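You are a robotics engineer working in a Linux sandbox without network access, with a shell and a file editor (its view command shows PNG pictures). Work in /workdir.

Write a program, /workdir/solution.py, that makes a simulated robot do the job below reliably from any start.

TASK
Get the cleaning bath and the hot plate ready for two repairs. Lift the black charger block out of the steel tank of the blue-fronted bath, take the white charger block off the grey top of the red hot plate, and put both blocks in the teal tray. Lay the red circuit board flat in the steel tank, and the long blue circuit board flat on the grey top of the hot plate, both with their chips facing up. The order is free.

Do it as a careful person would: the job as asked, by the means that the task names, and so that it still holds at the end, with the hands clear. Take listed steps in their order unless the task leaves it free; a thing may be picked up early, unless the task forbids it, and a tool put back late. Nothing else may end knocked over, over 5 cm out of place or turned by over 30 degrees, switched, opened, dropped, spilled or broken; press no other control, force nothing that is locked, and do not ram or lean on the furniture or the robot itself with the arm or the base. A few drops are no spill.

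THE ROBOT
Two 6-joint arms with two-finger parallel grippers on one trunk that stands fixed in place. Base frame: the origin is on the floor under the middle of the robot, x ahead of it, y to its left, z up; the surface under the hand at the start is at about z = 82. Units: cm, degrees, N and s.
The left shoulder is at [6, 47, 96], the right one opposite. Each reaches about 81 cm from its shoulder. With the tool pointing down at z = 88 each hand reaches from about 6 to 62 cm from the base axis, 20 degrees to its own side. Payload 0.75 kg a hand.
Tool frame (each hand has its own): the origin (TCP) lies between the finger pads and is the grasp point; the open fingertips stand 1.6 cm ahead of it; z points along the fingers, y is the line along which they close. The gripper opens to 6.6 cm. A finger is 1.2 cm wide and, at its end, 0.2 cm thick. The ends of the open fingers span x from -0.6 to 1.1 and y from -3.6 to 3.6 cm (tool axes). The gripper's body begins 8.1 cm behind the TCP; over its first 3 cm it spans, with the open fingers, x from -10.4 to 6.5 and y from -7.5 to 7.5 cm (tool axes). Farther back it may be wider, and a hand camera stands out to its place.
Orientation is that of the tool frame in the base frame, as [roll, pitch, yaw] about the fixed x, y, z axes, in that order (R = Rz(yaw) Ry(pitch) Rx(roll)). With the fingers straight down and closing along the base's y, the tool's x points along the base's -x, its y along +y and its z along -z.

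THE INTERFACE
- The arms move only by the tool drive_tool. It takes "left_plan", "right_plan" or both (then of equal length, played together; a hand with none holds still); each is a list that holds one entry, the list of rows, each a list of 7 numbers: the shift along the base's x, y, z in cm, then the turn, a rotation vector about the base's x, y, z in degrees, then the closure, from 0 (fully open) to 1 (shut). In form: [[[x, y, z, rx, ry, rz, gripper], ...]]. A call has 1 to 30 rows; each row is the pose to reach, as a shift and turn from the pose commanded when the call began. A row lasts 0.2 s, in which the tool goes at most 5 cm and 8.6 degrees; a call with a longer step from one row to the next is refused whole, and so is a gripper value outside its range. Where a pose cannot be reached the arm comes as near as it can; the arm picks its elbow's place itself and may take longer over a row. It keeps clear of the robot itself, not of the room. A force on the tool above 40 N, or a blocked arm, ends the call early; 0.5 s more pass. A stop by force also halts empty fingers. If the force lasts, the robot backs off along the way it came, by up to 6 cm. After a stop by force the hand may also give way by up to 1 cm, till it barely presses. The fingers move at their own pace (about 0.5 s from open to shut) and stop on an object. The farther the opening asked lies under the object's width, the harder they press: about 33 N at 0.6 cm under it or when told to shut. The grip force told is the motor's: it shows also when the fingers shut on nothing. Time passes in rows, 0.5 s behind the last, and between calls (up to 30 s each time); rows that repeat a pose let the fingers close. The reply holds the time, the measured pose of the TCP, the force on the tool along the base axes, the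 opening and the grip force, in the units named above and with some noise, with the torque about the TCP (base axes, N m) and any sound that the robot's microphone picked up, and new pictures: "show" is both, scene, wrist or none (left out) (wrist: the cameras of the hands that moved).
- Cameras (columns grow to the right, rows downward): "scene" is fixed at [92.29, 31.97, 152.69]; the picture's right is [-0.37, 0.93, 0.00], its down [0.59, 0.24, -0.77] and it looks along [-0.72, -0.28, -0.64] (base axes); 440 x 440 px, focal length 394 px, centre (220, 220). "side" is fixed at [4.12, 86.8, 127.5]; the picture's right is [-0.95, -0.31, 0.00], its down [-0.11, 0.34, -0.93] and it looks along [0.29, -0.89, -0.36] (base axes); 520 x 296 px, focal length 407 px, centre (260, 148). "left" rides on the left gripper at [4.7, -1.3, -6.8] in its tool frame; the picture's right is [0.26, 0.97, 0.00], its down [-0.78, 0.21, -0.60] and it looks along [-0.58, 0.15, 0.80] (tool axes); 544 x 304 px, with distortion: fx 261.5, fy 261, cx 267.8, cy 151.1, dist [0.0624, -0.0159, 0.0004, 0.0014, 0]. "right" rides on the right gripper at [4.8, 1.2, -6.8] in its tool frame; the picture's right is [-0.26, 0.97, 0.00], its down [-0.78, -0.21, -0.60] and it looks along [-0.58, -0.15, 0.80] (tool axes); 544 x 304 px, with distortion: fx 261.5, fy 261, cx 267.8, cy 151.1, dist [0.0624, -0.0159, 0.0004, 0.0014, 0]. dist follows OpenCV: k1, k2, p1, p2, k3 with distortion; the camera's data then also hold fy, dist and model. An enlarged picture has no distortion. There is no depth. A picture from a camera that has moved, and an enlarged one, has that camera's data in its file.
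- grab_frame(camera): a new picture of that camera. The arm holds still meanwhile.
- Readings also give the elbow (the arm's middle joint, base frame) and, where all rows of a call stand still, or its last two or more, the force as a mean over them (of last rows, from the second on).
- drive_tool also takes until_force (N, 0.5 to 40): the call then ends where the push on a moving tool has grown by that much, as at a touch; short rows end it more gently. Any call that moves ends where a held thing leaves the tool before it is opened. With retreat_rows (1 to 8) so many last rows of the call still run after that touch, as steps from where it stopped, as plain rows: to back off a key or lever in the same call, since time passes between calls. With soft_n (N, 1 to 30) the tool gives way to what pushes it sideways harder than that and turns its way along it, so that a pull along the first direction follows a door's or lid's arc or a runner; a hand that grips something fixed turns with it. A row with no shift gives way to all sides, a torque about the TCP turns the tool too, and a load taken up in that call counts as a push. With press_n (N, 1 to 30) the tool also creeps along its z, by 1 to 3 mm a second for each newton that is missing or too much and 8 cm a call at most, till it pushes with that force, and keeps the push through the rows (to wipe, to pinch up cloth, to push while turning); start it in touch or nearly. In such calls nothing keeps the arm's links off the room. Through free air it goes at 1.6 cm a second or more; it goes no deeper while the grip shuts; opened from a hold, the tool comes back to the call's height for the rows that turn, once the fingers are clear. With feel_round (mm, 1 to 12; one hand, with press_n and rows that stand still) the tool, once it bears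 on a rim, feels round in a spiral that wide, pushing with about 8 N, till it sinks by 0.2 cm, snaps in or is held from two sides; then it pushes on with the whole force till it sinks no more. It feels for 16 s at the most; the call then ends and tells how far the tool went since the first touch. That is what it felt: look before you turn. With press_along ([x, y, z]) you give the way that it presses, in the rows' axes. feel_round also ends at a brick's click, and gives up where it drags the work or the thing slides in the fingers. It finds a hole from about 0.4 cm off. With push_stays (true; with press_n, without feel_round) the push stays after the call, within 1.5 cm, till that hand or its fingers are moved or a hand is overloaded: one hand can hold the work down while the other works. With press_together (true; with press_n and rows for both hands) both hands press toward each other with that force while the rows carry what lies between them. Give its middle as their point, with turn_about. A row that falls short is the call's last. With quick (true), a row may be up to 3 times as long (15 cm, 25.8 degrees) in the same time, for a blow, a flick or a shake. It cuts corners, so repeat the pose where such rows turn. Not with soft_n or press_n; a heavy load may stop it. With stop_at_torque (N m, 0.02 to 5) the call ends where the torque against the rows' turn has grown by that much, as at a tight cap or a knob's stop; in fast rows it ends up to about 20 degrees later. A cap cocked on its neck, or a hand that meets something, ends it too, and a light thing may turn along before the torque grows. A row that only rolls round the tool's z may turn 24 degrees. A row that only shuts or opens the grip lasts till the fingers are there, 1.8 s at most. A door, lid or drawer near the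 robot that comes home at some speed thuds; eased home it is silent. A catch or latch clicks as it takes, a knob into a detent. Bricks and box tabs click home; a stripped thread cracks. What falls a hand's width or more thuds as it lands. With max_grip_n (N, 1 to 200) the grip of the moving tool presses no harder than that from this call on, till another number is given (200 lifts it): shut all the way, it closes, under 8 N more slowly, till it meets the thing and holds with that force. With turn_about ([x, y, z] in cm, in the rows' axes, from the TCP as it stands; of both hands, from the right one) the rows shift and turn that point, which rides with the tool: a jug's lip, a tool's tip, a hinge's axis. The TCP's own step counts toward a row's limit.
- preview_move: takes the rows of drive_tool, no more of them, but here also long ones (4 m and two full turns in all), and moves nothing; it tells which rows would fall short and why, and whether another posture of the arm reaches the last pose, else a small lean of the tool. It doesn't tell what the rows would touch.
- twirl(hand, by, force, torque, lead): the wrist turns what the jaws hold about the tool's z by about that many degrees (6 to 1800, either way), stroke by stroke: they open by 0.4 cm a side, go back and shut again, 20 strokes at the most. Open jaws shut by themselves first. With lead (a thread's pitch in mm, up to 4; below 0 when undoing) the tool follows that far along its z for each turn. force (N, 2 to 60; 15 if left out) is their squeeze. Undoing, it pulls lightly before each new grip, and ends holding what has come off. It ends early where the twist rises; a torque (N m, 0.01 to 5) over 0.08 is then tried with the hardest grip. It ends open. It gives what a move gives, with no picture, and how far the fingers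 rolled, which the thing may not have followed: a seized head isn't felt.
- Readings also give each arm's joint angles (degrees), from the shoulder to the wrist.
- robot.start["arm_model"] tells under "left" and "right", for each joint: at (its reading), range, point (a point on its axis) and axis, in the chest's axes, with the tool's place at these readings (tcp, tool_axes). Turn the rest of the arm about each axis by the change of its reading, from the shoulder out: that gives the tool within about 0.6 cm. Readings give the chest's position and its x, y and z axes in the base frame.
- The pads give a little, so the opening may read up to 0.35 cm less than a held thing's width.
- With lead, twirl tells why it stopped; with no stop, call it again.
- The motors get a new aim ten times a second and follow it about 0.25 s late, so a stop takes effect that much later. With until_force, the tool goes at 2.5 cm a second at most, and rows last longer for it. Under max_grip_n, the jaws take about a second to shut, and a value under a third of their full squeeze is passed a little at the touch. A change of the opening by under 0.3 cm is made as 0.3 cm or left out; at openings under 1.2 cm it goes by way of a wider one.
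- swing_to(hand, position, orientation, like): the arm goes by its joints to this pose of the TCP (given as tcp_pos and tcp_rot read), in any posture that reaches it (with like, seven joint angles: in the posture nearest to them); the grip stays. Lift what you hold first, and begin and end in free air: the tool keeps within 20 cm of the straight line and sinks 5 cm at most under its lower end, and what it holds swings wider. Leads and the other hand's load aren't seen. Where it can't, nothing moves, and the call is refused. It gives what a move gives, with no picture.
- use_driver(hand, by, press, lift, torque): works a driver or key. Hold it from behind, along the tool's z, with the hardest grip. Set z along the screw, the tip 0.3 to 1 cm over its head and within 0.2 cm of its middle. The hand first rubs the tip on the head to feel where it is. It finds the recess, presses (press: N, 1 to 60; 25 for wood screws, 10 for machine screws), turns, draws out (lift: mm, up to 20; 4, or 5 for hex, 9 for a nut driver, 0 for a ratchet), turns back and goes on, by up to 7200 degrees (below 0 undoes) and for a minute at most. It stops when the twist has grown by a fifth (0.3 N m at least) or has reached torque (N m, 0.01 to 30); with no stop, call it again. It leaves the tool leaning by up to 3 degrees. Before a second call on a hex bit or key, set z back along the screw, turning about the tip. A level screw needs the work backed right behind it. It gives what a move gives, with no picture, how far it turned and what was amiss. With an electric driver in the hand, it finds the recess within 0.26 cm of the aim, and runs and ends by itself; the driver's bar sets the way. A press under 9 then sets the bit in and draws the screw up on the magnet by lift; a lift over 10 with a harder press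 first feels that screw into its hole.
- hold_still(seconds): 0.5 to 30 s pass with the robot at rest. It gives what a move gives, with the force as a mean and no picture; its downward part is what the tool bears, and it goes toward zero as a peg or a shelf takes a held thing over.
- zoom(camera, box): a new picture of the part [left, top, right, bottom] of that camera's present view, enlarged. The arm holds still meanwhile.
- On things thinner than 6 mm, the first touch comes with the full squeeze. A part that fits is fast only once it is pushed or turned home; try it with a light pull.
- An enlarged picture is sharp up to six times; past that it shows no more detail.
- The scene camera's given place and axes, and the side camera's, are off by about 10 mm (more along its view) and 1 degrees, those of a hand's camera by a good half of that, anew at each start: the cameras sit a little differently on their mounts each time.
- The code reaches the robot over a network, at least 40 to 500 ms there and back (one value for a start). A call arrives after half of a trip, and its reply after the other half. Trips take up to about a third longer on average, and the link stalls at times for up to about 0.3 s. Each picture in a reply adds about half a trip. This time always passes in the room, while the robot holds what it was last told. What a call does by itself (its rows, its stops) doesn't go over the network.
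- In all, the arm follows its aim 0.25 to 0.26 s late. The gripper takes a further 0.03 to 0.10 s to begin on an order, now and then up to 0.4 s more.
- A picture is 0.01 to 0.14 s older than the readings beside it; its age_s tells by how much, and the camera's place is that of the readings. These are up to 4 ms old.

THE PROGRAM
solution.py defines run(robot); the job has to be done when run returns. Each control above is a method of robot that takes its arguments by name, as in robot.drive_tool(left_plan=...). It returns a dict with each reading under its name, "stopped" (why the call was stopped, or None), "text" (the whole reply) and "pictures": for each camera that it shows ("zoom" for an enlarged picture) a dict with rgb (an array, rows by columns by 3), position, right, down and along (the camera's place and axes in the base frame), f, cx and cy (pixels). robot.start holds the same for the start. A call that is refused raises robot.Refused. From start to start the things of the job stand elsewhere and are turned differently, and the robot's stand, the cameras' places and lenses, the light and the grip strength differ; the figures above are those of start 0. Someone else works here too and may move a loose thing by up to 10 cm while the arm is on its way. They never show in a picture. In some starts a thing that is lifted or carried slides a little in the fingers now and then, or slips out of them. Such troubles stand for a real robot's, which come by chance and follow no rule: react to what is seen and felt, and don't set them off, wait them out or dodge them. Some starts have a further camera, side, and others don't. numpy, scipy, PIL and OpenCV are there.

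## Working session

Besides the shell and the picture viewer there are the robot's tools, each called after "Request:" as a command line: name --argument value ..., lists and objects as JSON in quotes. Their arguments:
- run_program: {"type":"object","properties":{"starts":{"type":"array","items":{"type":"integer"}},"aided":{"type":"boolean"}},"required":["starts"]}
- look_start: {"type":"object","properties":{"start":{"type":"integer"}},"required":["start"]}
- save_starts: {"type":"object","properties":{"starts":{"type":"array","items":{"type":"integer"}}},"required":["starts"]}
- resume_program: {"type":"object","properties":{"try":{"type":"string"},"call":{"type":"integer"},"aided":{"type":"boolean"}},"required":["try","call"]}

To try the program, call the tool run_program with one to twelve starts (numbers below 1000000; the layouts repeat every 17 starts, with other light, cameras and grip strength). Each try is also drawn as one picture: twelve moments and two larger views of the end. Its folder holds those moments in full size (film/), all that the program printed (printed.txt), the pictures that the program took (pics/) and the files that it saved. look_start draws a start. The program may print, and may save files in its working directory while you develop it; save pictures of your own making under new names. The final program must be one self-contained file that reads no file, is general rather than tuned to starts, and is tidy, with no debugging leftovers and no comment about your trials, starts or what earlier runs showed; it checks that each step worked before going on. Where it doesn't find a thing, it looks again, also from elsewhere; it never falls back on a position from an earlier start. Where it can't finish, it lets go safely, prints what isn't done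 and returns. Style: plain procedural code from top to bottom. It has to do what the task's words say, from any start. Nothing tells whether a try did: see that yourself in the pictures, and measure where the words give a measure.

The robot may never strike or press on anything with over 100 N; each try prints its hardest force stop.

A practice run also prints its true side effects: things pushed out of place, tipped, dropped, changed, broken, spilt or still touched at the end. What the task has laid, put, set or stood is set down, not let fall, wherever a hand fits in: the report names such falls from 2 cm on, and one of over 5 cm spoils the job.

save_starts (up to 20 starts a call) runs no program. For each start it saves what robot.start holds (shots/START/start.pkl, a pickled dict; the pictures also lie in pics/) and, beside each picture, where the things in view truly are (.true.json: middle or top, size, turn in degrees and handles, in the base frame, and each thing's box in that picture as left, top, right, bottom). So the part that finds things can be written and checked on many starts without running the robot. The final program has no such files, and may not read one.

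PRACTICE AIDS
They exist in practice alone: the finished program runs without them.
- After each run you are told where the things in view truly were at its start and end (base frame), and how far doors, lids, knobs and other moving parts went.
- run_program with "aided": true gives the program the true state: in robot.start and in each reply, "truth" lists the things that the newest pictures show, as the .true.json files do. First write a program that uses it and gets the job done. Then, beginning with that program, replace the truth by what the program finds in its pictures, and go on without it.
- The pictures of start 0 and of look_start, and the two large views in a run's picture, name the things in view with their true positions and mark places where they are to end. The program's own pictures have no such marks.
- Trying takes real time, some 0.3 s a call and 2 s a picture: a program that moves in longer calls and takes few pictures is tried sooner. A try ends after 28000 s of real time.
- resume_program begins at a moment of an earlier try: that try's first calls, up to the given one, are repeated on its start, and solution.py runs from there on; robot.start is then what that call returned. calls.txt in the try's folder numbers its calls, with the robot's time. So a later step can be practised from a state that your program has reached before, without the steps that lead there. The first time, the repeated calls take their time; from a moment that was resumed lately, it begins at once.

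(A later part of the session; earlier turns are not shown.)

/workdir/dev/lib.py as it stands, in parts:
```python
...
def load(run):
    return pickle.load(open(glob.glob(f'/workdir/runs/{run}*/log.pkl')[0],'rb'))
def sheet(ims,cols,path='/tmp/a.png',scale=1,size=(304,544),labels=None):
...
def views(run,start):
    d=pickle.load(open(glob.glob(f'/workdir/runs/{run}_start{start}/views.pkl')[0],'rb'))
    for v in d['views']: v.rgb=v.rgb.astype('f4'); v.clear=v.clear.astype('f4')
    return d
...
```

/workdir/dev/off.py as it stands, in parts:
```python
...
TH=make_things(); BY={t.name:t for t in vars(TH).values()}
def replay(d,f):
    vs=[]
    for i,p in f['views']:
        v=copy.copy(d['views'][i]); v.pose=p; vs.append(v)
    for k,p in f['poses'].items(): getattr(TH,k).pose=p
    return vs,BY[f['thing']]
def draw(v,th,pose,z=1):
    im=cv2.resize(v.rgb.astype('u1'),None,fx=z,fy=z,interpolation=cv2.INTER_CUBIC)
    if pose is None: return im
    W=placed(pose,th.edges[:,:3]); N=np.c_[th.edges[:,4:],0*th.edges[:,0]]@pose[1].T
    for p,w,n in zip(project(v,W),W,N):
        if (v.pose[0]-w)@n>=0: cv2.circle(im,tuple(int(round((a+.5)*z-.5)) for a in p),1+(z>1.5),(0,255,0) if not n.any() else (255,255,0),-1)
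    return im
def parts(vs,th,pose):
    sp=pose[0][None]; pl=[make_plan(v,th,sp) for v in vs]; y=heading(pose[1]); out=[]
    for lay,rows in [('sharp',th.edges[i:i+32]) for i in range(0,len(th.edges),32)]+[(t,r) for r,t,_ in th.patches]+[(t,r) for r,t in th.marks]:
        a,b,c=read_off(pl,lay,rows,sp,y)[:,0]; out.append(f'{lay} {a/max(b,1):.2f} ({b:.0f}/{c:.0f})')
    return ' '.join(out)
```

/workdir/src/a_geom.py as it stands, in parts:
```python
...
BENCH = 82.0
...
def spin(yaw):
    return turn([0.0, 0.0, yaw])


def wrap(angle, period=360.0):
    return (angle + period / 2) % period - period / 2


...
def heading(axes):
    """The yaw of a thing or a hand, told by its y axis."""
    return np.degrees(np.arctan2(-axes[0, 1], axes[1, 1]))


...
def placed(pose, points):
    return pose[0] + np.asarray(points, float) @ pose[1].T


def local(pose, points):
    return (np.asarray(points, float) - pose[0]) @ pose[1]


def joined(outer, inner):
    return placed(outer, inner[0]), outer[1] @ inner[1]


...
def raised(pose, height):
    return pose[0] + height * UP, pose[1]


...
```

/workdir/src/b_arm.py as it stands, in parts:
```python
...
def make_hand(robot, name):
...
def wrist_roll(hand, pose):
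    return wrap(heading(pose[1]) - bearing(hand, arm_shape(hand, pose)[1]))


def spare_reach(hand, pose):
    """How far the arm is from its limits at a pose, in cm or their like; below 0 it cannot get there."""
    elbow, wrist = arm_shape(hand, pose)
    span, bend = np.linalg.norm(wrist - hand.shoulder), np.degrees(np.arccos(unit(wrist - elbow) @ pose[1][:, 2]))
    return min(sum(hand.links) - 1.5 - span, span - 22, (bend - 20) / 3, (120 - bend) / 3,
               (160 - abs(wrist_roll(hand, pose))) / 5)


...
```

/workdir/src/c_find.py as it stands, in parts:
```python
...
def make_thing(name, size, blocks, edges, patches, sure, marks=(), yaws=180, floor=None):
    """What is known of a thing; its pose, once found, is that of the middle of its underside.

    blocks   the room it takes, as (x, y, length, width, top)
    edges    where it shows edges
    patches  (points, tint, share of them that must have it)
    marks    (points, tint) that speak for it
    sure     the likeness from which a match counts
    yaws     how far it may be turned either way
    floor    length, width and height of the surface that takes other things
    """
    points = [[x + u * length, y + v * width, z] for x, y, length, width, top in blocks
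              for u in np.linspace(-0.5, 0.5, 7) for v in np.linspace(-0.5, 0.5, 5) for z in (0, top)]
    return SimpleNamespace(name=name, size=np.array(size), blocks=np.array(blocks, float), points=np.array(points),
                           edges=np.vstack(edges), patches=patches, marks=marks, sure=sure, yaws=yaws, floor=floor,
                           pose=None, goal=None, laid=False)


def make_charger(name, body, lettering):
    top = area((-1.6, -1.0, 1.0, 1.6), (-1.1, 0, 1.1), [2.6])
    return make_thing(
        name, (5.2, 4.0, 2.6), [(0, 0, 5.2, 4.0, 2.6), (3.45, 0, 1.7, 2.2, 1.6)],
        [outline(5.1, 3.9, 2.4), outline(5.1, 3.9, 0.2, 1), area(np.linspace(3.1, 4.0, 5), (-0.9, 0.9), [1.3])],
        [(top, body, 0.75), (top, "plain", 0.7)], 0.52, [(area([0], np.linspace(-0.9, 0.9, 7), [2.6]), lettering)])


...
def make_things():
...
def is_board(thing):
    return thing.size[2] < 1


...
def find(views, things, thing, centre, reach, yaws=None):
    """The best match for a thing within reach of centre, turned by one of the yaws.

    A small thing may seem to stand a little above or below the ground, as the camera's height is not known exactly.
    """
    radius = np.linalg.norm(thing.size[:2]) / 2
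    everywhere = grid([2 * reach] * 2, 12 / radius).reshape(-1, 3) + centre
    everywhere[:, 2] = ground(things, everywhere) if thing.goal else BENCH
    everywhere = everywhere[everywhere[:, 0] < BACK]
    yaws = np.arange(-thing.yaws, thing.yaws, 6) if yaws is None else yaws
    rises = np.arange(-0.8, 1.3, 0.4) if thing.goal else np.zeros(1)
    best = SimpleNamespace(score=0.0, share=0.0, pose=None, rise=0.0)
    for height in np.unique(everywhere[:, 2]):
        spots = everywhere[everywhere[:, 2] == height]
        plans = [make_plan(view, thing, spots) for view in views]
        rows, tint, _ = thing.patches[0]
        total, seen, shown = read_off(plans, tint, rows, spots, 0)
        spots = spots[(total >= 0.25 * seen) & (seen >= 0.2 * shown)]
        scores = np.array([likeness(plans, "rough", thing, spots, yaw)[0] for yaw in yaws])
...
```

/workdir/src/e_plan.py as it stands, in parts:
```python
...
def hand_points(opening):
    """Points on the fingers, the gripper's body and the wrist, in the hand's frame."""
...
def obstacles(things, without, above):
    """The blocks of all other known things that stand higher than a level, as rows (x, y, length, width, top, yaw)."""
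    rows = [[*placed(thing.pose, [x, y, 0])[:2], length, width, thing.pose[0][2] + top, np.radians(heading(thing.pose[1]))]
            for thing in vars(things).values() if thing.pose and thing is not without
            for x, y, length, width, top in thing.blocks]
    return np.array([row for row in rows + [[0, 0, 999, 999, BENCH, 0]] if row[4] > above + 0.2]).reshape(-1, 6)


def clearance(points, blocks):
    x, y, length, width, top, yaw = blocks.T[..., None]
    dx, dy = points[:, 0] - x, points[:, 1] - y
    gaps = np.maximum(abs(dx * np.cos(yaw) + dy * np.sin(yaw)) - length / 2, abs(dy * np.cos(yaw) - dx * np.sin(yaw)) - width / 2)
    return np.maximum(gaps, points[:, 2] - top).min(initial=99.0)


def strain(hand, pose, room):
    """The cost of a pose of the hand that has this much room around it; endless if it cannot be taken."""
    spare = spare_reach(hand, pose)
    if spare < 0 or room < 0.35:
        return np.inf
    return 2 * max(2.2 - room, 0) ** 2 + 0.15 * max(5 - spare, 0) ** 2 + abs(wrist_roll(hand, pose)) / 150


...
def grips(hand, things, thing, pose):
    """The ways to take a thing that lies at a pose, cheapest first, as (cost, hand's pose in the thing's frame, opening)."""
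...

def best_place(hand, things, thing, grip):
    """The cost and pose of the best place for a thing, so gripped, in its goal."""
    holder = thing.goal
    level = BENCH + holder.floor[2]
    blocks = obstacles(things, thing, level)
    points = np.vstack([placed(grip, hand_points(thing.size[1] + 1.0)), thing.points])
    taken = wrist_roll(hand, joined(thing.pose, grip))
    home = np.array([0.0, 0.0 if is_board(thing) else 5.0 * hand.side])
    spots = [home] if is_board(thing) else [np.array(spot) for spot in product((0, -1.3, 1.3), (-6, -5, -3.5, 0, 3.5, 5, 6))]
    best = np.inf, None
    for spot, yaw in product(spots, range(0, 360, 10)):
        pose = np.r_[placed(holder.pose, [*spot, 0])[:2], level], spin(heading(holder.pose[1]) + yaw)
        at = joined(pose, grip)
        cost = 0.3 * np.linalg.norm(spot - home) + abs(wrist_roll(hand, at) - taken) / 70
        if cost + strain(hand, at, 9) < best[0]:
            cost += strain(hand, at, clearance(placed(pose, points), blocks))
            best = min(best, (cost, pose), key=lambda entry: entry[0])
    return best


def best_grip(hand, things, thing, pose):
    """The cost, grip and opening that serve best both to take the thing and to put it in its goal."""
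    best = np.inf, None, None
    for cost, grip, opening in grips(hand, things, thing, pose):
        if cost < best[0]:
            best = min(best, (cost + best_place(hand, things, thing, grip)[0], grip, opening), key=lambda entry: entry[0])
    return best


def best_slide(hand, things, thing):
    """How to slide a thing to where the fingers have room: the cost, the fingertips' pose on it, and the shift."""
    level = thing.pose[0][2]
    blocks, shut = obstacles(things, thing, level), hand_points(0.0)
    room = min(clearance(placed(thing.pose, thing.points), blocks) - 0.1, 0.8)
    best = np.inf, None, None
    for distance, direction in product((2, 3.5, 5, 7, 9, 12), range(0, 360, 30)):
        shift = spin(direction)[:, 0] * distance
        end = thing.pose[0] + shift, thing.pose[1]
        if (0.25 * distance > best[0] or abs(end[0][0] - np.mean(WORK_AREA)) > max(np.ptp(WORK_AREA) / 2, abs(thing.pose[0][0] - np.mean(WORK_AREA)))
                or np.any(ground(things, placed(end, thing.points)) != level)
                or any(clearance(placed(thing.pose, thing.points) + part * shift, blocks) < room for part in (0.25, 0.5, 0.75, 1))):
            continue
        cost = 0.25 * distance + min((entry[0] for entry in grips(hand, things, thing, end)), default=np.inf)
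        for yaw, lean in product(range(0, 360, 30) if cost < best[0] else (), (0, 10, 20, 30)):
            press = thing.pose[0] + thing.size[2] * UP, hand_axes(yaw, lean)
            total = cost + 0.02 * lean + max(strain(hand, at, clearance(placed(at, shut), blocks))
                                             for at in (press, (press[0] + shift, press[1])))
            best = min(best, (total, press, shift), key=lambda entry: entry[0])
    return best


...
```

View /workdir/runs/010_start12/film.png

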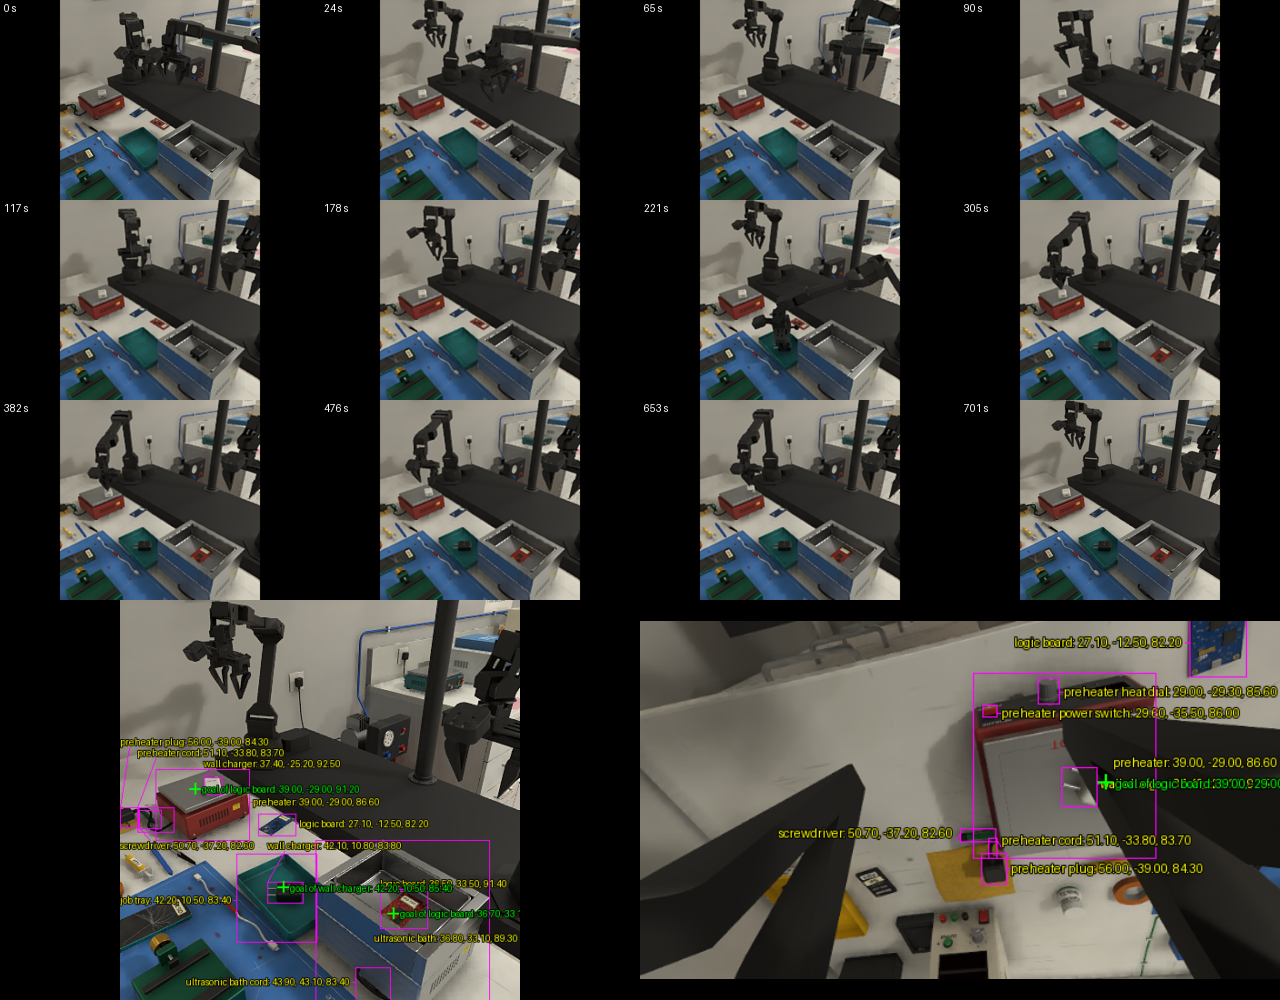

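```bash
cd /workdir && cat > dev/layouts.py <<'E'
import json,glob
def layout(s):
    T={}
    for f in sorted(glob.glob(f'/workdir/shots/{s}/pics/*.true.json')):
        for t in json.load(open(f))['things']:
            c=t.get('centre') or t.get('top')
            n=t['name']
            if n=='wall charger': k='black' if c[1]>0 else 'white'
            elif n=='logic board': k=None if c[0]>52 else 'red' if c[1]>-3 else 'blue'
            else: k={'job tray':'tray','ultrasonic bath':'bath','preheater':'plate'}.get(n)
            if k: T[k]=(c[0],c[1],t['foot_top_z'][0],t['yaw']+(0 if k=='tray' else 90))
    return T
if __name__=='__main__':
    for s in range(17): print(s,{k:tuple(round(a) for a in (v[0],v[1],v[3])) for k,v in sorted(layout(s).items())})
E
python3 dev/layouts.py
```

```text
0 {'bath': (37, 38, 0), 'black': (37, 38, -2), 'blue': (30, -8, 166), 'plate': (39, -24, 0), 'red': (31, 6, 267), 'tray': (42, 10, 2), 'white': (42, -26, 56)}
1 {'bath': (42, 33, 0), 'black': (42, 33, -2), 'blue': (32, -13, 251), 'plate': (44, -29, 0), 'red': (32, 7, 235), 'tray': (46, 5, 0), 'white': (38, -31, -56)}
2 {'bath': (37, 33, 0), 'black': (37, 33, -2), 'blue': (27, -8, 64), 'plate': (39, -29, 0), 'red': (28, 8, 108), 'tray': (41, 5, 0), 'white': (38, -31, 57)}
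3 {'bath': (37, 33, 0), 'black': (37, 33, -2), 'blue': (33, -10, -3), 'plate': (39, -29, 0), 'red': (27, 4, -89), 'tray': (41, 5, 0), 'white': (43, -26, 74)}
4 {'bath': (37, 28, 0), 'black': (37, 28, -2), 'blue': (31, -16, -24), 'plate': (39, -34, 0), 'red': (28, 4, 72), 'tray': (41, 0, 0), 'white': (44, -34, -52)}
5 {'bath': (37, 33, 0), 'black': (37, 33, -2), 'blue': (32, -14, 54), 'plate': (39, -29, 0), 'red': (30, 11, 93), 'tray': (42, 6, -4), 'white': (38, -34, -54)}
6 {'bath': (37, 33, 0), 'black': (37, 33, -2), 'blue': (29, -13, 24), 'plate': (39, -29, 0), 'red': (27, 10, 207), 'tray': (41, 5, 0), 'white': (40, -27, 66)}
7 {'bath': (42, 33, 0), 'black': (42, 33, -2), 'blue': (31, -9, -85), 'plate': (44, -29, 0), 'red': (33, 8, 188), 'tray': (46, 5, 0), 'white': (50, -25, 124)}
8 {'bath': (37, 33, 0), 'black': (37, 33, -2), 'blue': (27, -12, 144), 'plate': (39, -29, 0), 'red': (27, 7, -11), 'tray': (41, 5, 0), 'white': (42, -28, 15)}
9 {'bath': (42, 33, 0), 'black': (42, 33, -2), 'blue': (33, -15, 210), 'plate': (44, -29, 0), 'red': (32, 10, 226), 'tray': (46, 5, 0), 'white': (49, -28, 247)}
10 {'bath': (37, 33, 0), 'black': (37, 33, -2), 'blue': (34, -16, 183), 'plate': (39, -29, 0), 'red': (29, 4, 65), 'tray': (41, 5, 0), 'white': (41, -31, 6)}
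11 {'black': (37, 33, -2), 'blue': (30, -8, 48), 'plate': (39, -29, 0), 'red': (28, 9, 77), 'tray': (43, 6, 179), 'white': (44, -31, 255)}
12 {'bath': (37, 33, 0), 'black': (37, 33, -2), 'blue': (27, -12, 190), 'plate': (39, -29, 0), 'red': (26, 3, 93), 'tray': (42, 10, -5), 'white': (40, -26, 244)}
13 {'bath': (37, 33, 0), 'black': (37, 33, -2), 'blue': (39, -13, 137), 'plate': (39, -29, 0), 'red': (27, 12, 161), 'tray': (41, 5, 0), 'white': (35, -25, 204)}
14 {'bath': (42, 33, 0), 'black': (42, 33, -2), 'blue': (43, -11, 143), 'plate': (44, -29, 0), 'red': (34, 7, -66), 'tray': (46, 5, 0), 'white': (46, -32, 114)}
15 {'bath': (37, 28, 0), 'black': (37, 28, -2), 'blue': (35, -22, 178), 'plate': (39, -34, 0), 'red': (27, 10, -33), 'tray': (41, 0, 0), 'white': (34, -31, 25)}
16 {'bath': (42, 33, 0), 'black': (42, 33, -2), 'blue': (36, -14, 70), 'plate': (44, -29, 0), 'red': (31, 13, 79), 'tray': (46, 5, 0), 'white': (48, -32, 198)}
```

```bash
cd /workdir && python3 - <<'E'
import re
p='src/e_plan.py'; s=open(p).read()
old=s[s.index("def best_place("):s.index("def best_grip(")]
new='''def best_place(hand, things, thing, grip):
    """The cost and pose of the best place for a thing, so gripped, in its goal."""
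    holder = thing.goal
    level = BENCH + holder.floor[2]
    blocks = obstacles(things, thing, level)
    points = np.vstack([placed(grip, hand_points(thing.size[1] + 1.0)), thing.points])
    taken = wrist_roll(hand, joined(thing.pose, grip))
    home = np.array([0.0, 0.0 if is_board(thing) else 4.5 * hand.side])
    spots = [home] if is_board(thing) else np.array(list(product(np.arange(-2, 2.1), np.arange(-6.5, 6.6))))
    best = np.inf, None
    for spot in sorted(spots, key=lambda spot: np.linalg.norm(spot - home)):
        place = np.r_[placed(holder.pose, [*spot, 0])[:2], level]
        away = 0.3 * np.linalg.norm(spot - home) + sum(max(4 - 1.5 * np.linalg.norm(spot - old), 0) for old in thing.blocked)
        for yaw in range(0, 360, 10) if away < best[0] else ():
            pose = place, spin(heading(holder.pose[1]) + yaw)
            at = joined(pose, grip)
            cost = away + abs(wrist_roll(hand, at) - taken) / 70
            if cost + strain(hand, at, 9) < best[0]:
                cost += strain(hand, at, clearance(placed(pose, points), blocks))
                best = min(best, (cost, pose), key=lambda entry: entry[0])
    return best


'''
s=s.replace(old,new)
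open(p,'w').write(s)
p='src/c_find.py'; s=open(p).read()
s=s.replace("pose=None, goal=None, laid=False)","pose=None, goal=None, laid=False, blocked=[])")
s=s.replace("[(0, 0, 5.2, 4.0, 2.6), (3.45, 0, 1.7, 2.2, 1.6)]","[(0, 0, 5.2, 4.0, 2.6), (0, 0, 8.6, 2.2, 1.6)]")
open(p,'w').write(s)
E
cat > dev/t_plan.py <<'E'
exec(open('/workdir/dev/off.py').read())
from layouts import layout
from multiprocessing import Pool
order=sys.argv[1].split(',')
def one(s):
    st=pickle.load(open(f'/workdir/shots/{s}/start.pkl','rb')); rb=SimpleNamespace(start=st)
    H={n:make_hand(rb,n) for n in('left','right')}; T=make_things(); L=layout(s); L.setdefault('bath',(36.8,33,82,0))
    for k,v in L.items(): getattr(T,k).pose=(np.array([v[0],v[1],82.0]),spin(v[3] if k!='tray' else wrap(v[3],180)))
    for k in('black','white'): getattr(T,k).pose[0][2]=91.2
    out=f'{s:2d}'
    for k in order:
        th=getattr(T,k); h=H['left' if k in('black','red') else 'right']; t=time.time()
        g=grips(h,T,th,th.pose); c,grip,op=best_grip(h,T,th,th.pose)
        out+=f' | {k} take {g[0][0] if g else 99:.1f} all {c:.1f}'
        if grip is None: th.pose=None; continue
        rm=clearance(placed(joined(th.pose,grip),hand_points(op)),obstacles(T,th,th.pose[0][2]))
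        pc,pose=best_place(h,T,th,grip)
        lean=np.degrees(np.arcsin((spin(-heading(grip[1])) @ grip[1])[0, 2]))
        out+=f' r{min(rm,9):.1f} L{lean:.0f}'
        if not is_board(th):
            r=clearance(placed(pose,np.vstack([placed(grip,hand_points(5)),th.points])),obstacles(T,th,82.4))
            out+=f' @{local(T.tray.pose,pose[0])[:2].round(1)} y{heading(pose[1]):.0f} r{r:.1f} sp{spare_reach(h,joined(pose,grip)):.0f} {time.time()-t:.0f}s'
        th.pose=pose
    return out
with Pool(2) as p: print('\n'.join(p.map(one,range(17))))
E
python3 dev/t_plan.py black,white; python3 dev/t_plan.py white,black
```

```text
 0 | black take 0.1 all 0.7 r2.1 L0 @[-0.   3.5] y-38 r2.0 sp10 0s | white take 0.2 all 6.2 r9.0 L25 @[ 0.  -4.5] y62 r0.7 sp4 14s
 1 | black take 0.2 all 1.4 r2.1 L0 @[0.  3.5] y-40 r2.0 sp3 2s | white take 0.5 all 6.0 r9.0 L25 @[ 0.  -3.5] y20 r1.0 sp4 18s
 2 | black take 0.2 all 0.8 r2.1 L0 @[0.  3.5] y-40 r2.0 sp6 0s | white take 0.2 all 4.8 r9.0 L10 @[-1.  -4.5] y40 r1.0 sp4 16s
 3 | black take 0.2 all 0.8 r2.1 L0 @[0.  3.5] y-40 r2.0 sp6 0s | white take 0.3 all 4.9 r9.0 L25 @[-1.  -3.5] y120 r1.2 sp3 19s
 4 | black take 0.2 all 1.8 r2.1 L0 @[0.  3.5] y-40 r2.0 sp3 2s | white take 0.5 all 3.5 r9.0 L0 @[ 0.  -4.5] y-40 r1.3 sp3 22s
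 5 | black take 0.2 all 0.9 r2.0 L0 @[-0.   3.5] y-44 r2.0 sp6 1s | white take 0.5 all 5.5 r9.0 L25 @[ 0.  -3.5] y16 r1.0 sp5 19s
 6 | black take 0.2 all 0.9 r2.0 L0 @[0.  3.5] y-40 r2.0 sp6 1s | white take 0.2 all 4.9 r9.0 L10 @[-1.  -4.5] y40 r1.0 sp4 18s
 7 | black take 0.2 all 1.4 r2.1 L0 @[0.  3.5] y-40 r2.0 sp3 2s | white take 0.6 all 5.9 r9.0 L25 @[ 0.  -3.5] y-160 r1.0 sp3 17s
 8 | black take 0.2 all 0.9 r2.0 L0 @[0.  3.5] y-40 r2.0 sp6 1s | white take 0.1 all 4.0 r9.0 L10 @[-1.  -4.5] y40 r1.0 sp4 10s
 9 | black take 0.2 all 1.4 r2.1 L0 @[0.  3.5] y-40 r2.0 sp3 2s | white take 0.3 all 5.6 r9.0 L18 @[-1.  -4.5] y-140 r0.9 sp4 17s
10 | black take 0.2 all 0.9 r2.0 L0 @[0.  3.5] y-40 r2.0 sp6 1s | white take 0.1 all 4.0 r9.0 L10 @[ 0.  -4.5] y30 r1.0 sp3 10s
11 | black take 0.2 all 0.9 r2.0 L0 @[0.  3.5] y-41 r2.0 sp6 1s | white take 0.4 all 5.8 r9.0 L18 @[-1.  -4.5] y-141 r0.9 sp4 18s
12 | black take 0.2 all 1.5 r2.0 L0 @[0.  1.5] y-45 r2.0 sp8 2s | white take 0.2 all 8.3 r9.0 L32 @[-2.  -4.5] y-75 r0.6 sp3 17s
13 | black take 0.2 all 0.8 r2.1 L0 @[0.  3.5] y-40 r2.0 sp6 0s | white take 0.1 all 4.0 r9.0 L10 @[-1.  -4.5] y-140 r1.0 sp4 10s
14 | black take 0.2 all 1.4 r2.1 L0 @[0.  3.5] y-40 r2.0 sp3 2s | white take 0.6 all 6.0 r9.0 L25 @[ 0.  -3.5] y-160 r1.0 sp4 18s
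15 | black take 0.3 all 1.8 r2.0 L0 @[0.  3.5] y-40 r2.0 sp3 3s | white take 0.0 all 2.8 r9.0 L0 @[ 0.  -4.5] y30 r1.2 sp3 10s
16 | black take 0.2 all 1.4 r2.1 L0 @[0.  3.5] y-40 r2.0 sp3 2s | white take 0.0 all 4.6 r9.0 L18 @[-1.  -4.5] y-140 r0.9 sp4 9s
 0 | white take 0.2 all 3.3 r9.0 L32 @[ 1.  -3.5] y72 r1.4 sp4 8s | black take 0.1 all 4.0 r2.1 L0 @[-0.   4.5] y-8 r0.9 sp10 9s
 1 | white take 0.5 all 4.3 r9.0 L32 @[ 0.  -3.5] y-90 r1.5 sp4 16s | black take 0.2 all 5.4 r2.1 L0 @[-1.   4.5] y-30 r0.7 sp4 10s
 2 | white take 0.2 all 2.2 r9.0 L18 @[ 0.  -3.5] y90 r1.6 sp4 6s | black take 0.2 all 5.4 r2.1 L0 @[-1.   4.5] y-30 r0.7 sp8 14s
 3 | white take 0.3 all 2.4 r9.0 L18 @[ 0.  -3.5] y90 r1.6 sp4 9s | black take 0.2 all 5.4 r2.1 L0 @[-1.   4.5] y-30 r0.7 sp8 13s
 4 | white take 0.5 all 2.3 r9.0 L10 @[ 0.  -3.5] y-0 r1.7 sp5 8s | black take 0.2 all 2.3 r2.1 L0 @[0.  4.5] y-40 r1.4 sp3 4s
 5 | white take 0.5 all 3.7 r9.0 L18 @[ 0.  -3.5] y36 r1.5 sp4 16s | black take 0.2 all 2.4 r2.0 L0 @[0.  4.5] y-34 r1.2 sp7 6s
 6 | white take 0.2 all 2.2 r9.0 L18 @[ 0.  -3.5] y90 r1.6 sp4 7s | black take 0.2 all 5.4 r1.8 L-10 @[0.  5.5] y-30 r0.8 sp4 15s
 7 | white take 0.6 all 4.2 r9.0 L32 @[ 0.  -3.5] y90 r1.5 sp4 17s | black take 0.2 all 5.4 r2.1 L0 @[-1.   4.5] y-30 r0.7 sp4 10s
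 8 | white take 0.1 all 2.0 r9.0 L18 @[ 0.  -3.5] y40 r1.5 sp5 6s | black take 0.2 all 2.4 r2.0 L0 @[0.  4.5] y-30 r1.2 sp7 6s
 9 | white take 0.3 all 3.0 r9.0 L32 @[ 0.  -3.5] y-90 r1.5 sp4 14s | black take 0.2 all 5.4 r2.1 L0 @[-1.   4.5] y-30 r0.7 sp4 10s
10 | white take 0.1 all 2.1 r9.0 L18 @[ 0.  -3.5] y40 r1.5 sp5 6s | black take 0.2 all 2.4 r2.0 L0 @[0.  4.5] y-30 r1.2 sp7 6s
11 | white take 0.4 all 3.2 r9.0 L25 @[-0.  -3.5] y-91 r1.6 sp4 16s | black take 0.2 all 5.4 r2.0 L0 @[-1.   4.5] y-31 r0.7 sp7 15s
12 | white take 0.2 all 3.0 r9.0 L32 @[-0.  -3.5] y-95 r1.5 sp4 10s | black take 0.2 all 6.9 r1.8 L-10 @[1.  4.5] y-45 r0.6 sp6 22s
13 | white take 0.1 all 2.0 r9.0 L18 @[ 0.  -3.5] y-140 r1.5 sp5 5s | black take 0.2 all 2.3 r2.1 L0 @[0.  4.5] y-30 r1.2 sp7 6s
14 | white take 0.6 all 4.2 r9.0 L32 @[ 0.  -3.5] y90 r1.5 sp4 18s | black take 0.2 all 5.4 r2.1 L0 @[-1.   4.5] y-30 r0.7 sp4 10s
15 | white take 0.0 all 1.1 r9.0 L10 @[ 0.  -3.5] y50 r1.8 sp6 2s | black take 0.3 all 3.6 r2.0 L0 @[0.  4.5] y-30 r1.1 sp3 9s
16 | white take 0.0 all 2.7 r9.0 L25 @[ 1.  -2.5] y-120 r1.7 sp3 7s | black take 0.2 all 5.6 r2.1 L0 @[0.  5.5] y-30 r0.6 sp4 10s
```

```bash
cd /workdir && python3 - <<'E'
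p='src/e_plan.py'; s=open(p).read()
old=s[s.index("def best_place("):s.index("def best_slide(")]
new='''def best_place(hand, things, thing, grip, limit=np.inf):
    """The cost and pose of the best place for a thing, so gripped, in its goal; the tray has a half for each hand."""
    holder = thing.goal
    level = BENCH + holder.floor[2]
    blocks = obstacles(things, thing, level)
    points = np.vstack([placed(grip, hand_points(thing.size[1] + 1.0)), thing.points])
    taken = wrist_roll(hand, joined(thing.pose, grip))
    home = np.array([0.0, 0.0 if is_board(thing) else 4.5 * hand.side])
    spots = [home] if is_board(thing) else np.array(list(product((-1.5, 0, 1.5), np.arange(-6, 6.1, 0.75))))
    best = limit, None
    for spot in sorted(spots, key=lambda spot: np.linalg.norm(spot - home)):
        place = np.r_[placed(holder.pose, [*spot, 0])[:2], level]
        away = 0.6 * np.linalg.norm(spot - home) + sum(max(4 - 1.5 * np.linalg.norm(place - old), 0) for old in thing.blocked)
        for yaw in range(0, 360, 10) if away < best[0] else ():
            pose = place, spin(heading(holder.pose[1]) + yaw)
            at = joined(pose, grip)
            cost = away + abs(wrist_roll(hand, at) - taken) / 120
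            if cost + strain(hand, at, 9) < best[0]:
                cost += strain(hand, at, clearance(placed(pose, points), blocks))
                best = min(best, (cost, pose), key=lambda entry: entry[0])
    return best


def best_grip(hand, things, thing, choices):
    """Of the ways to take a thing, the grip and opening that serve best to put it in its goal as well."""
    best = np.inf, *choices[0][1:]
    for cost, grip, opening in choices:
        if cost < best[0]:
            best = min(best, (cost + best_place(hand, things, thing, grip, best[0] - cost)[0] + 0.01, grip, opening), key=lambda entry: entry[0])
    return best


'''
s=s.replace(old,new)
open(p,'w').write(s)
p='src/c_find.py'; s=open(p).read()
s=s.replace("(0, 0, 8.6, 2.2, 1.6)]","(0, 0, 7.4, 2.2, 1.6)]")
open(p,'w').write(s)
E
sed -i 's/best_grip(h,T,th,th.pose)/best_grip(h,T,th,g) if g else (99,None,None)/' dev/t_plan.py
python3 dev/t_plan.py black,white | sed 's/take [0-9.]* //g' ; python3 dev/t_plan.py white,black | sed 's/take [0-9.]* //g'
```

```text
 0 | black all 0.9 r2.1 L0 @[0.  3.8] y-38 r1.9 sp10 0s | white all 4.2 r9.0 L32 @[ 0.  -4.5] y92 r1.1 sp4 4s
 1 | black all 1.5 r2.1 L0 @[0.  3.8] y-40 r1.9 sp3 0s | white all 4.8 r9.0 L25 @[ 0.  -4.5] y-100 r1.1 sp4 7s
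 2 | black all 1.0 r2.1 L0 @[0.  3.8] y-40 r1.9 sp7 0s | white all 3.2 r9.0 L18 @[ 0.  -4.5] y50 r1.3 sp6 3s
 3 | black all 1.0 r2.1 L0 @[0.  3.8] y-40 r1.9 sp7 0s | white all 3.5 r9.0 L18 @[ 0.  -4.5] y50 r1.3 sp6 4s
 4 | black all 1.9 r2.1 L0 @[0.  3.8] y-40 r1.9 sp3 0s | white all 2.6 r9.0 L0 @[ 0.  -4.5] y50 r1.5 sp3 2s
 5 | black all 1.1 r2.0 L0 @[-0.   3.8] y-44 r1.9 sp6 0s | white all 4.0 r9.0 L18 @[-0.  -4.5] y46 r1.3 sp4 5s
 6 | black all 1.1 r2.0 L0 @[0.  3.8] y-40 r1.9 sp7 0s | white all 3.3 r9.0 L18 @[ 0.  -4.5] y50 r1.3 sp6 3s
 7 | black all 1.5 r2.1 L0 @[0.  3.8] y-40 r1.9 sp3 0s | white all 4.7 r9.0 L25 @[ 0.  -4.5] y80 r1.1 sp4 7s
 8 | black all 1.1 r2.0 L0 @[0.  3.8] y-40 r1.9 sp7 0s | white all 2.8 r9.0 L18 @[ 0.  -4.5] y50 r1.3 sp6 2s
 9 | black all 1.5 r2.1 L0 @[0.  3.8] y-40 r1.9 sp3 0s | white all 3.9 r9.0 L25 @[ 0.  -4.5] y-100 r1.1 sp4 5s
10 | black all 1.1 r2.0 L0 @[0.  3.8] y-40 r1.9 sp7 0s | white all 2.9 r9.0 L18 @[ 0.  -4.5] y50 r1.3 sp6 2s
11 | black all 1.1 r2.0 L0 @[0.  3.8] y-41 r1.9 sp6 0s | white all 4.0 r9.0 L25 @[ 0.  -4.5] y-91 r1.1 sp4 5s
12 | black all 2.2 r2.0 L0 @[0.  1.5] y-35 r2.1 sp8 1s | white all 7.8 r9.0 L25 @[-1.5 -5.3] y-135 r0.7 sp4 10s
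13 | black all 1.0 r2.1 L0 @[0.  3.8] y-40 r1.9 sp7 0s | white all 2.9 r9.0 L18 @[ 0.  -4.5] y-130 r1.3 sp6 2s
14 | black all 1.5 r2.1 L0 @[0.  3.8] y-40 r1.9 sp3 0s | white all 4.7 r9.0 L25 @[ 0.  -4.5] y80 r1.1 sp4 7s
15 | black all 1.9 r2.0 L0 @[0.  3.8] y-40 r1.9 sp3 0s | white all 1.6 r9.0 L0 @[ 0.  -4.5] y50 r1.5 sp3 1s
16 | black all 1.5 r2.1 L0 @[0.  3.8] y-40 r1.9 sp3 0s | white all 3.6 r9.0 L18 @[ 0.  -4.5] y-130 r1.3 sp2 3s
 0 | white all 3.5 r9.0 L32 @[ 0.  -4.5] y92 r1.3 sp4 3s | black all 1.4 r2.1 L0 @[-0.   4.5] y-38 r1.5 sp10 0s
 1 | white all 4.0 r9.0 L32 @[ 0.  -3.8] y-90 r1.5 sp4 6s | black all 2.4 r2.1 L0 @[0.  4.5] y-40 r1.2 sp4 1s
 2 | white all 2.2 r9.0 L18 @[ 0.  -3.8] y80 r1.6 sp5 1s | black all 2.4 r2.1 L0 @[0.  4.5] y-50 r1.2 sp7 1s
 3 | white all 2.4 r9.0 L18 @[ 0.  -3.8] y90 r1.6 sp4 2s | black all 2.2 r2.1 L0 @[0.  4.5] y-40 r1.2 sp7 1s
 4 | white all 2.3 r9.0 L10 @[ 0.  -3.8] y50 r1.8 sp7 1s | black all 2.0 r2.1 L0 @[0.  4.5] y-40 r1.5 sp3 0s
 5 | white all 3.3 r9.0 L18 @[ 0.  -3.8] y46 r1.5 sp4 4s | black all 1.5 r2.0 L0 @[0.  4.5] y-44 r1.5 sp7 0s
 6 | white all 2.3 r9.0 L18 @[ 0.  -3.8] y90 r1.6 sp4 1s | black all 2.2 r2.0 L0 @[0.  4.5] y-40 r1.2 sp7 1s
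 7 | white all 4.0 r9.0 L32 @[ 0.  -3.8] y90 r1.5 sp4 6s | black all 2.4 r2.1 L0 @[0.  4.5] y-40 r1.2 sp4 1s
 8 | white all 2.2 r9.0 L10 @[ 0.  -3.8] y50 r1.8 sp3 1s | black all 1.5 r2.0 L0 @[0.  4.5] y-40 r1.5 sp7 0s
 9 | white all 3.1 r9.0 L32 @[ 0.  -3.8] y-90 r1.5 sp4 3s | black all 2.4 r2.1 L0 @[0.  4.5] y-40 r1.2 sp4 1s
10 | white all 2.3 r9.0 L18 @[ 0.  -3.8] y50 r1.5 sp6 1s | black all 1.5 r2.0 L0 @[0.  4.5] y-40 r1.5 sp7 0s
11 | white all 3.1 r9.0 L25 @[-0.  -3.8] y-91 r1.6 sp4 3s | black all 2.2 r2.0 L0 @[-0.   4.5] y-41 r1.2 sp6 1s
12 | white all 3.1 r9.0 L32 @[-0.  -3.8] y-95 r1.5 sp4 3s | black all 4.0 r1.8 L-10 @[-0.   4.5] y-45 r1.0 sp6 3s
13 | white all 2.2 r9.0 L18 @[ 0.  -3.8] y-130 r1.5 sp6 1s | black all 1.5 r2.1 L0 @[0.  4.5] y-40 r1.5 sp7 0s
14 | white all 3.9 r9.0 L32 @[ 0.  -3.8] y90 r1.5 sp4 5s | black all 2.4 r2.1 L0 @[0.  4.5] y-40 r1.2 sp4 1s
15 | white all 1.2 r9.0 L10 @[ 0.  -3.8] y50 r1.8 sp7 0s | black all 2.0 r2.0 L0 @[0.  4.5] y-40 r1.5 sp3 0s
16 | white all 2.9 r9.0 L18 @[ 0.  -3.8] y-130 r1.5 sp3 2s | black all 1.7 r2.1 L0 @[0.  4.5] y-40 r1.5 sp4 0s
```

```bash
cd /workdir && python3 - <<'E'
p='src/c_find.py'; s=open(p).read()
s=s.replace("rises = np.arange(-0.8, 1.3, 0.4) if thing.goal else np.zeros(1)","rises = np.arange(-1.2, 1.7, 0.4) if len(views) == 1 else np.zeros(1)")
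s=s.replace("A small thing may seem to stand a little above or below the ground, as the camera's height is not known exactly.","In a single view it may seem to stand a little above or below the ground, as the camera's height is not known exactly.")
s=s.replace('(top, "plain", 0.7)], 0.52,','(top, "plain", 0.7)], 0.58,')
s=s.replace("laid=False, blocked=[])","rise=0.0, laid=False, doubted=[], blocked=[])")
open(p,'w').write(s)
E
cat > dev/t_tray.py <<'E'
exec(open('/workdir/dev/off.py').read())
from multiprocessing import Pool
def one(fn):
    d=pickle.load(open(fn,'rb')); out=[]; n={}
    for f in d['finds']:
        if f['thing']!='tray': continue
        vs,th=replay(d,f); v=vs[0]; n[v.hand]=n.get(v.hand,0)+1
        if n[v.hand]>1: continue
        v.rgb=v.rgb.astype('f4'); v.clear=v.clear.astype('f4'); t=time.time()
        r=find(vs,TH,th,f['centre'],14); tr=[t for t in v.truth if t['name']=='job tray'][0]['centre']
        out.append(f"{v.hand} old {f['r'].score:.2f} {(f['r'].pose[0]-tr)[:2].round(1)} new {r.score:.2f} {(r.pose[0]-tr)[:2].round(1)} rise {r.rise:.1f} {time.time()-t:.1f}s")
    return fn.split('/')[-2][4:]+' '+' | '.join(out)
with Pool(2) as p: print('\n'.join(p.map(one,sorted(glob.glob(sys.argv[1])))))
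E
python3 dev/t_tray.py 'runs/010_*/views.pkl'; grep -h "carried\|touched" runs/010_start8/printed.txt | head -12
```

```text
start1 left old 0.84 [-0.5 -0.5] new 0.84 [-0.5 -0.5] rise 0.0 0.5s | right old 0.75 [ 1.  -1.5] new 0.78 [ 1.2 -1.1] rise -0.4 0.4s
start11 left old 0.68 [-0.8 -0.1] new 0.68 [-0.8 -0.1] rise 0.0 0.4s | right old 0.72 [ 0.2 -0.6] new 0.73 [ 0.6 -0.4] rise -0.4 0.5s
start12 left old 0.76 [-0.2  0.5] new 0.78 [-0.1  0.4] rise -0.4 0.4s | right old 0.72 [-0.2  0.7] new 0.72 [-0.2  0.7] rise 0.0 0.4s
start13 left old 0.75 [-1.2 -0.8] new 0.76 [-1.1 -0.6] rise -0.4 0.4s | right old 0.79 [ 1.  -1.5] new 0.79 [ 1.  -1.5] rise 0.0 0.4s
start14 left old 0.83 [-0.3  0.2] new 0.86 [-0.1  0.1] rise -0.4 0.5s | right old 0.69 [-1.  -1.7] new 0.71 [-1.   0.3] rise 0.4 0.4s
start2 left old 0.76 [ 0.3 -0. ] new 0.81 [ 0.4 -0.1] rise -0.4 0.5s | right old 0.76 [ 1. -1.] new 0.81 [ 1.3 -0.4] rise -0.8 0.4s
start4 left old 0.80 [-0.5  0.3] new 0.80 [-0.5  0.3] rise 0.0 0.5s | right old 0.77 [ 0.  -1.5] new 0.82 [ 0.1 -0.3] rise 0.4 0.5s
start5 left old 0.77 [0.5 0.7] new 0.77 [0.7 0.6] rise -0.4 0.5s | right old 0.67 [ 0.3 -0.1] new 0.79 [ 0.5 -1.3] rise -1.2 0.5s
start6 left old 0.78 [-0.7  0.5] new 0.78 [-0.7  0.5] rise 0.0 0.5s | right old 0.72 [-1.   0.7] new 0.78 [-0.7  1.2] rise -0.8 0.4s
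start7 left old 0.81 [-1.8 -2. ] new 0.81 [-1.8 -2. ] rise 0.0 0.4s | right old 0.75 [ 1. -0.] new 0.76 [ 0.8 -0.5] rise 0.4 0.4s
start8 left old 0.72 [-1.2 -1.2] new 0.72 [-1.1 -1.4] rise -0.4 0.5s | right old 0.72 [-0.6 -3.1] new 0.72 [-0.6 -3.1] rise 0.0 0.5s
start9 left old 0.87 [0.7 0.5] new 0.87 [0.5 0.6] rise 0.4 0.5s | right old 0.74 [-0.8  0.5] new 0.78 [-0.6  0.9] rise -0.4 0.4s
[103   161]     touched at (39.9,7.4,82.7|-42) F [-3.7, 3.4, 4.9]
[103   161]     carried 0.18
[125   190]     touched at (26.8,6.2,82.2|-14) F [-1.4, 4.3, 16.4]
[131   201]     touched at (36.3,31.6,91.3|-3) F [-6.3, 2.0, 5.8]
[131   201]     carried 0.09
[157   245]     touched at (38.8,-2.8,85.6|47) F [-4.2, -4.7, 6.9]
[157   245]     carried 2.55
[165   257]     touched at (40.6,-28.6,91.9|11) F [-7.2, -4.6, -0.8]
[165   257]     carried 0.07
[187   295]     touched at (40.1,-2.8,85.6|47) F [-9.1, -11.8, 4.1]
[187   295]     carried 2.57
[195   306]     touched at (40.4,-28.5,91.9|11) F [-6.5, -3.6, 0.3]
```

```bash
cd /workdir && cat > dev/t_tray2.py <<'E'
exec(open('/workdir/dev/off.py').read())
ims=[];lab=[]
for s in sys.argv[2].split(','):
    d=pickle.load(open(f'runs/{sys.argv[1]}_start{s}/views.pkl','rb'))
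    for f in d['finds']:
        if f['thing']!='tray': continue
        vs,th=replay(d,f); v=vs[0]
        if v.hand!='right': continue
        v.rgb=v.rgb.astype('f4'); v.clear=v.clear.astype('f4')
        r=find(vs,TH,th,f['centre'],14); ims.append(draw(v,th,raised(r.pose,r.rise),1.3)); lab.append(f'{s} {r.score:.2f} {r.share:.2f}'); print(parts(vs,th,raised(r.pose,r.rise)), v.pose[0]); break
sheet(ims,2,size=ims[0].shape[:2],labels=lab)
E
python3 dev/t_tray2.py 010 8,14,4,5
```

```text
sharp 0.66 (15/16) sharp 0.65 (7/8) sharp 0.88 (14/16) teal 0.73 (30/32) teal 0.78 (32/32) [ 27.66 -12.2  110.13]
sharp 0.72 (12/16) sharp 0.49 (6/8) sharp 0.78 (14/16) teal 1.00 (25/32) teal 0.89 (28/32) [ 32.25  -9.51 110.51]
sharp 0.75 (14/16) sharp 0.80 (7/8) sharp 0.91 (14/16) teal 1.00 (28/32) teal 0.81 (32/32) [ 31.27 -10.87 113.18]
sharp 0.74 (15/16) sharp 0.78 (6/8) sharp 0.92 (13/16) teal 0.76 (29/32) teal 0.81 (32/32) [ 30.63  -9.31 110.18]
```

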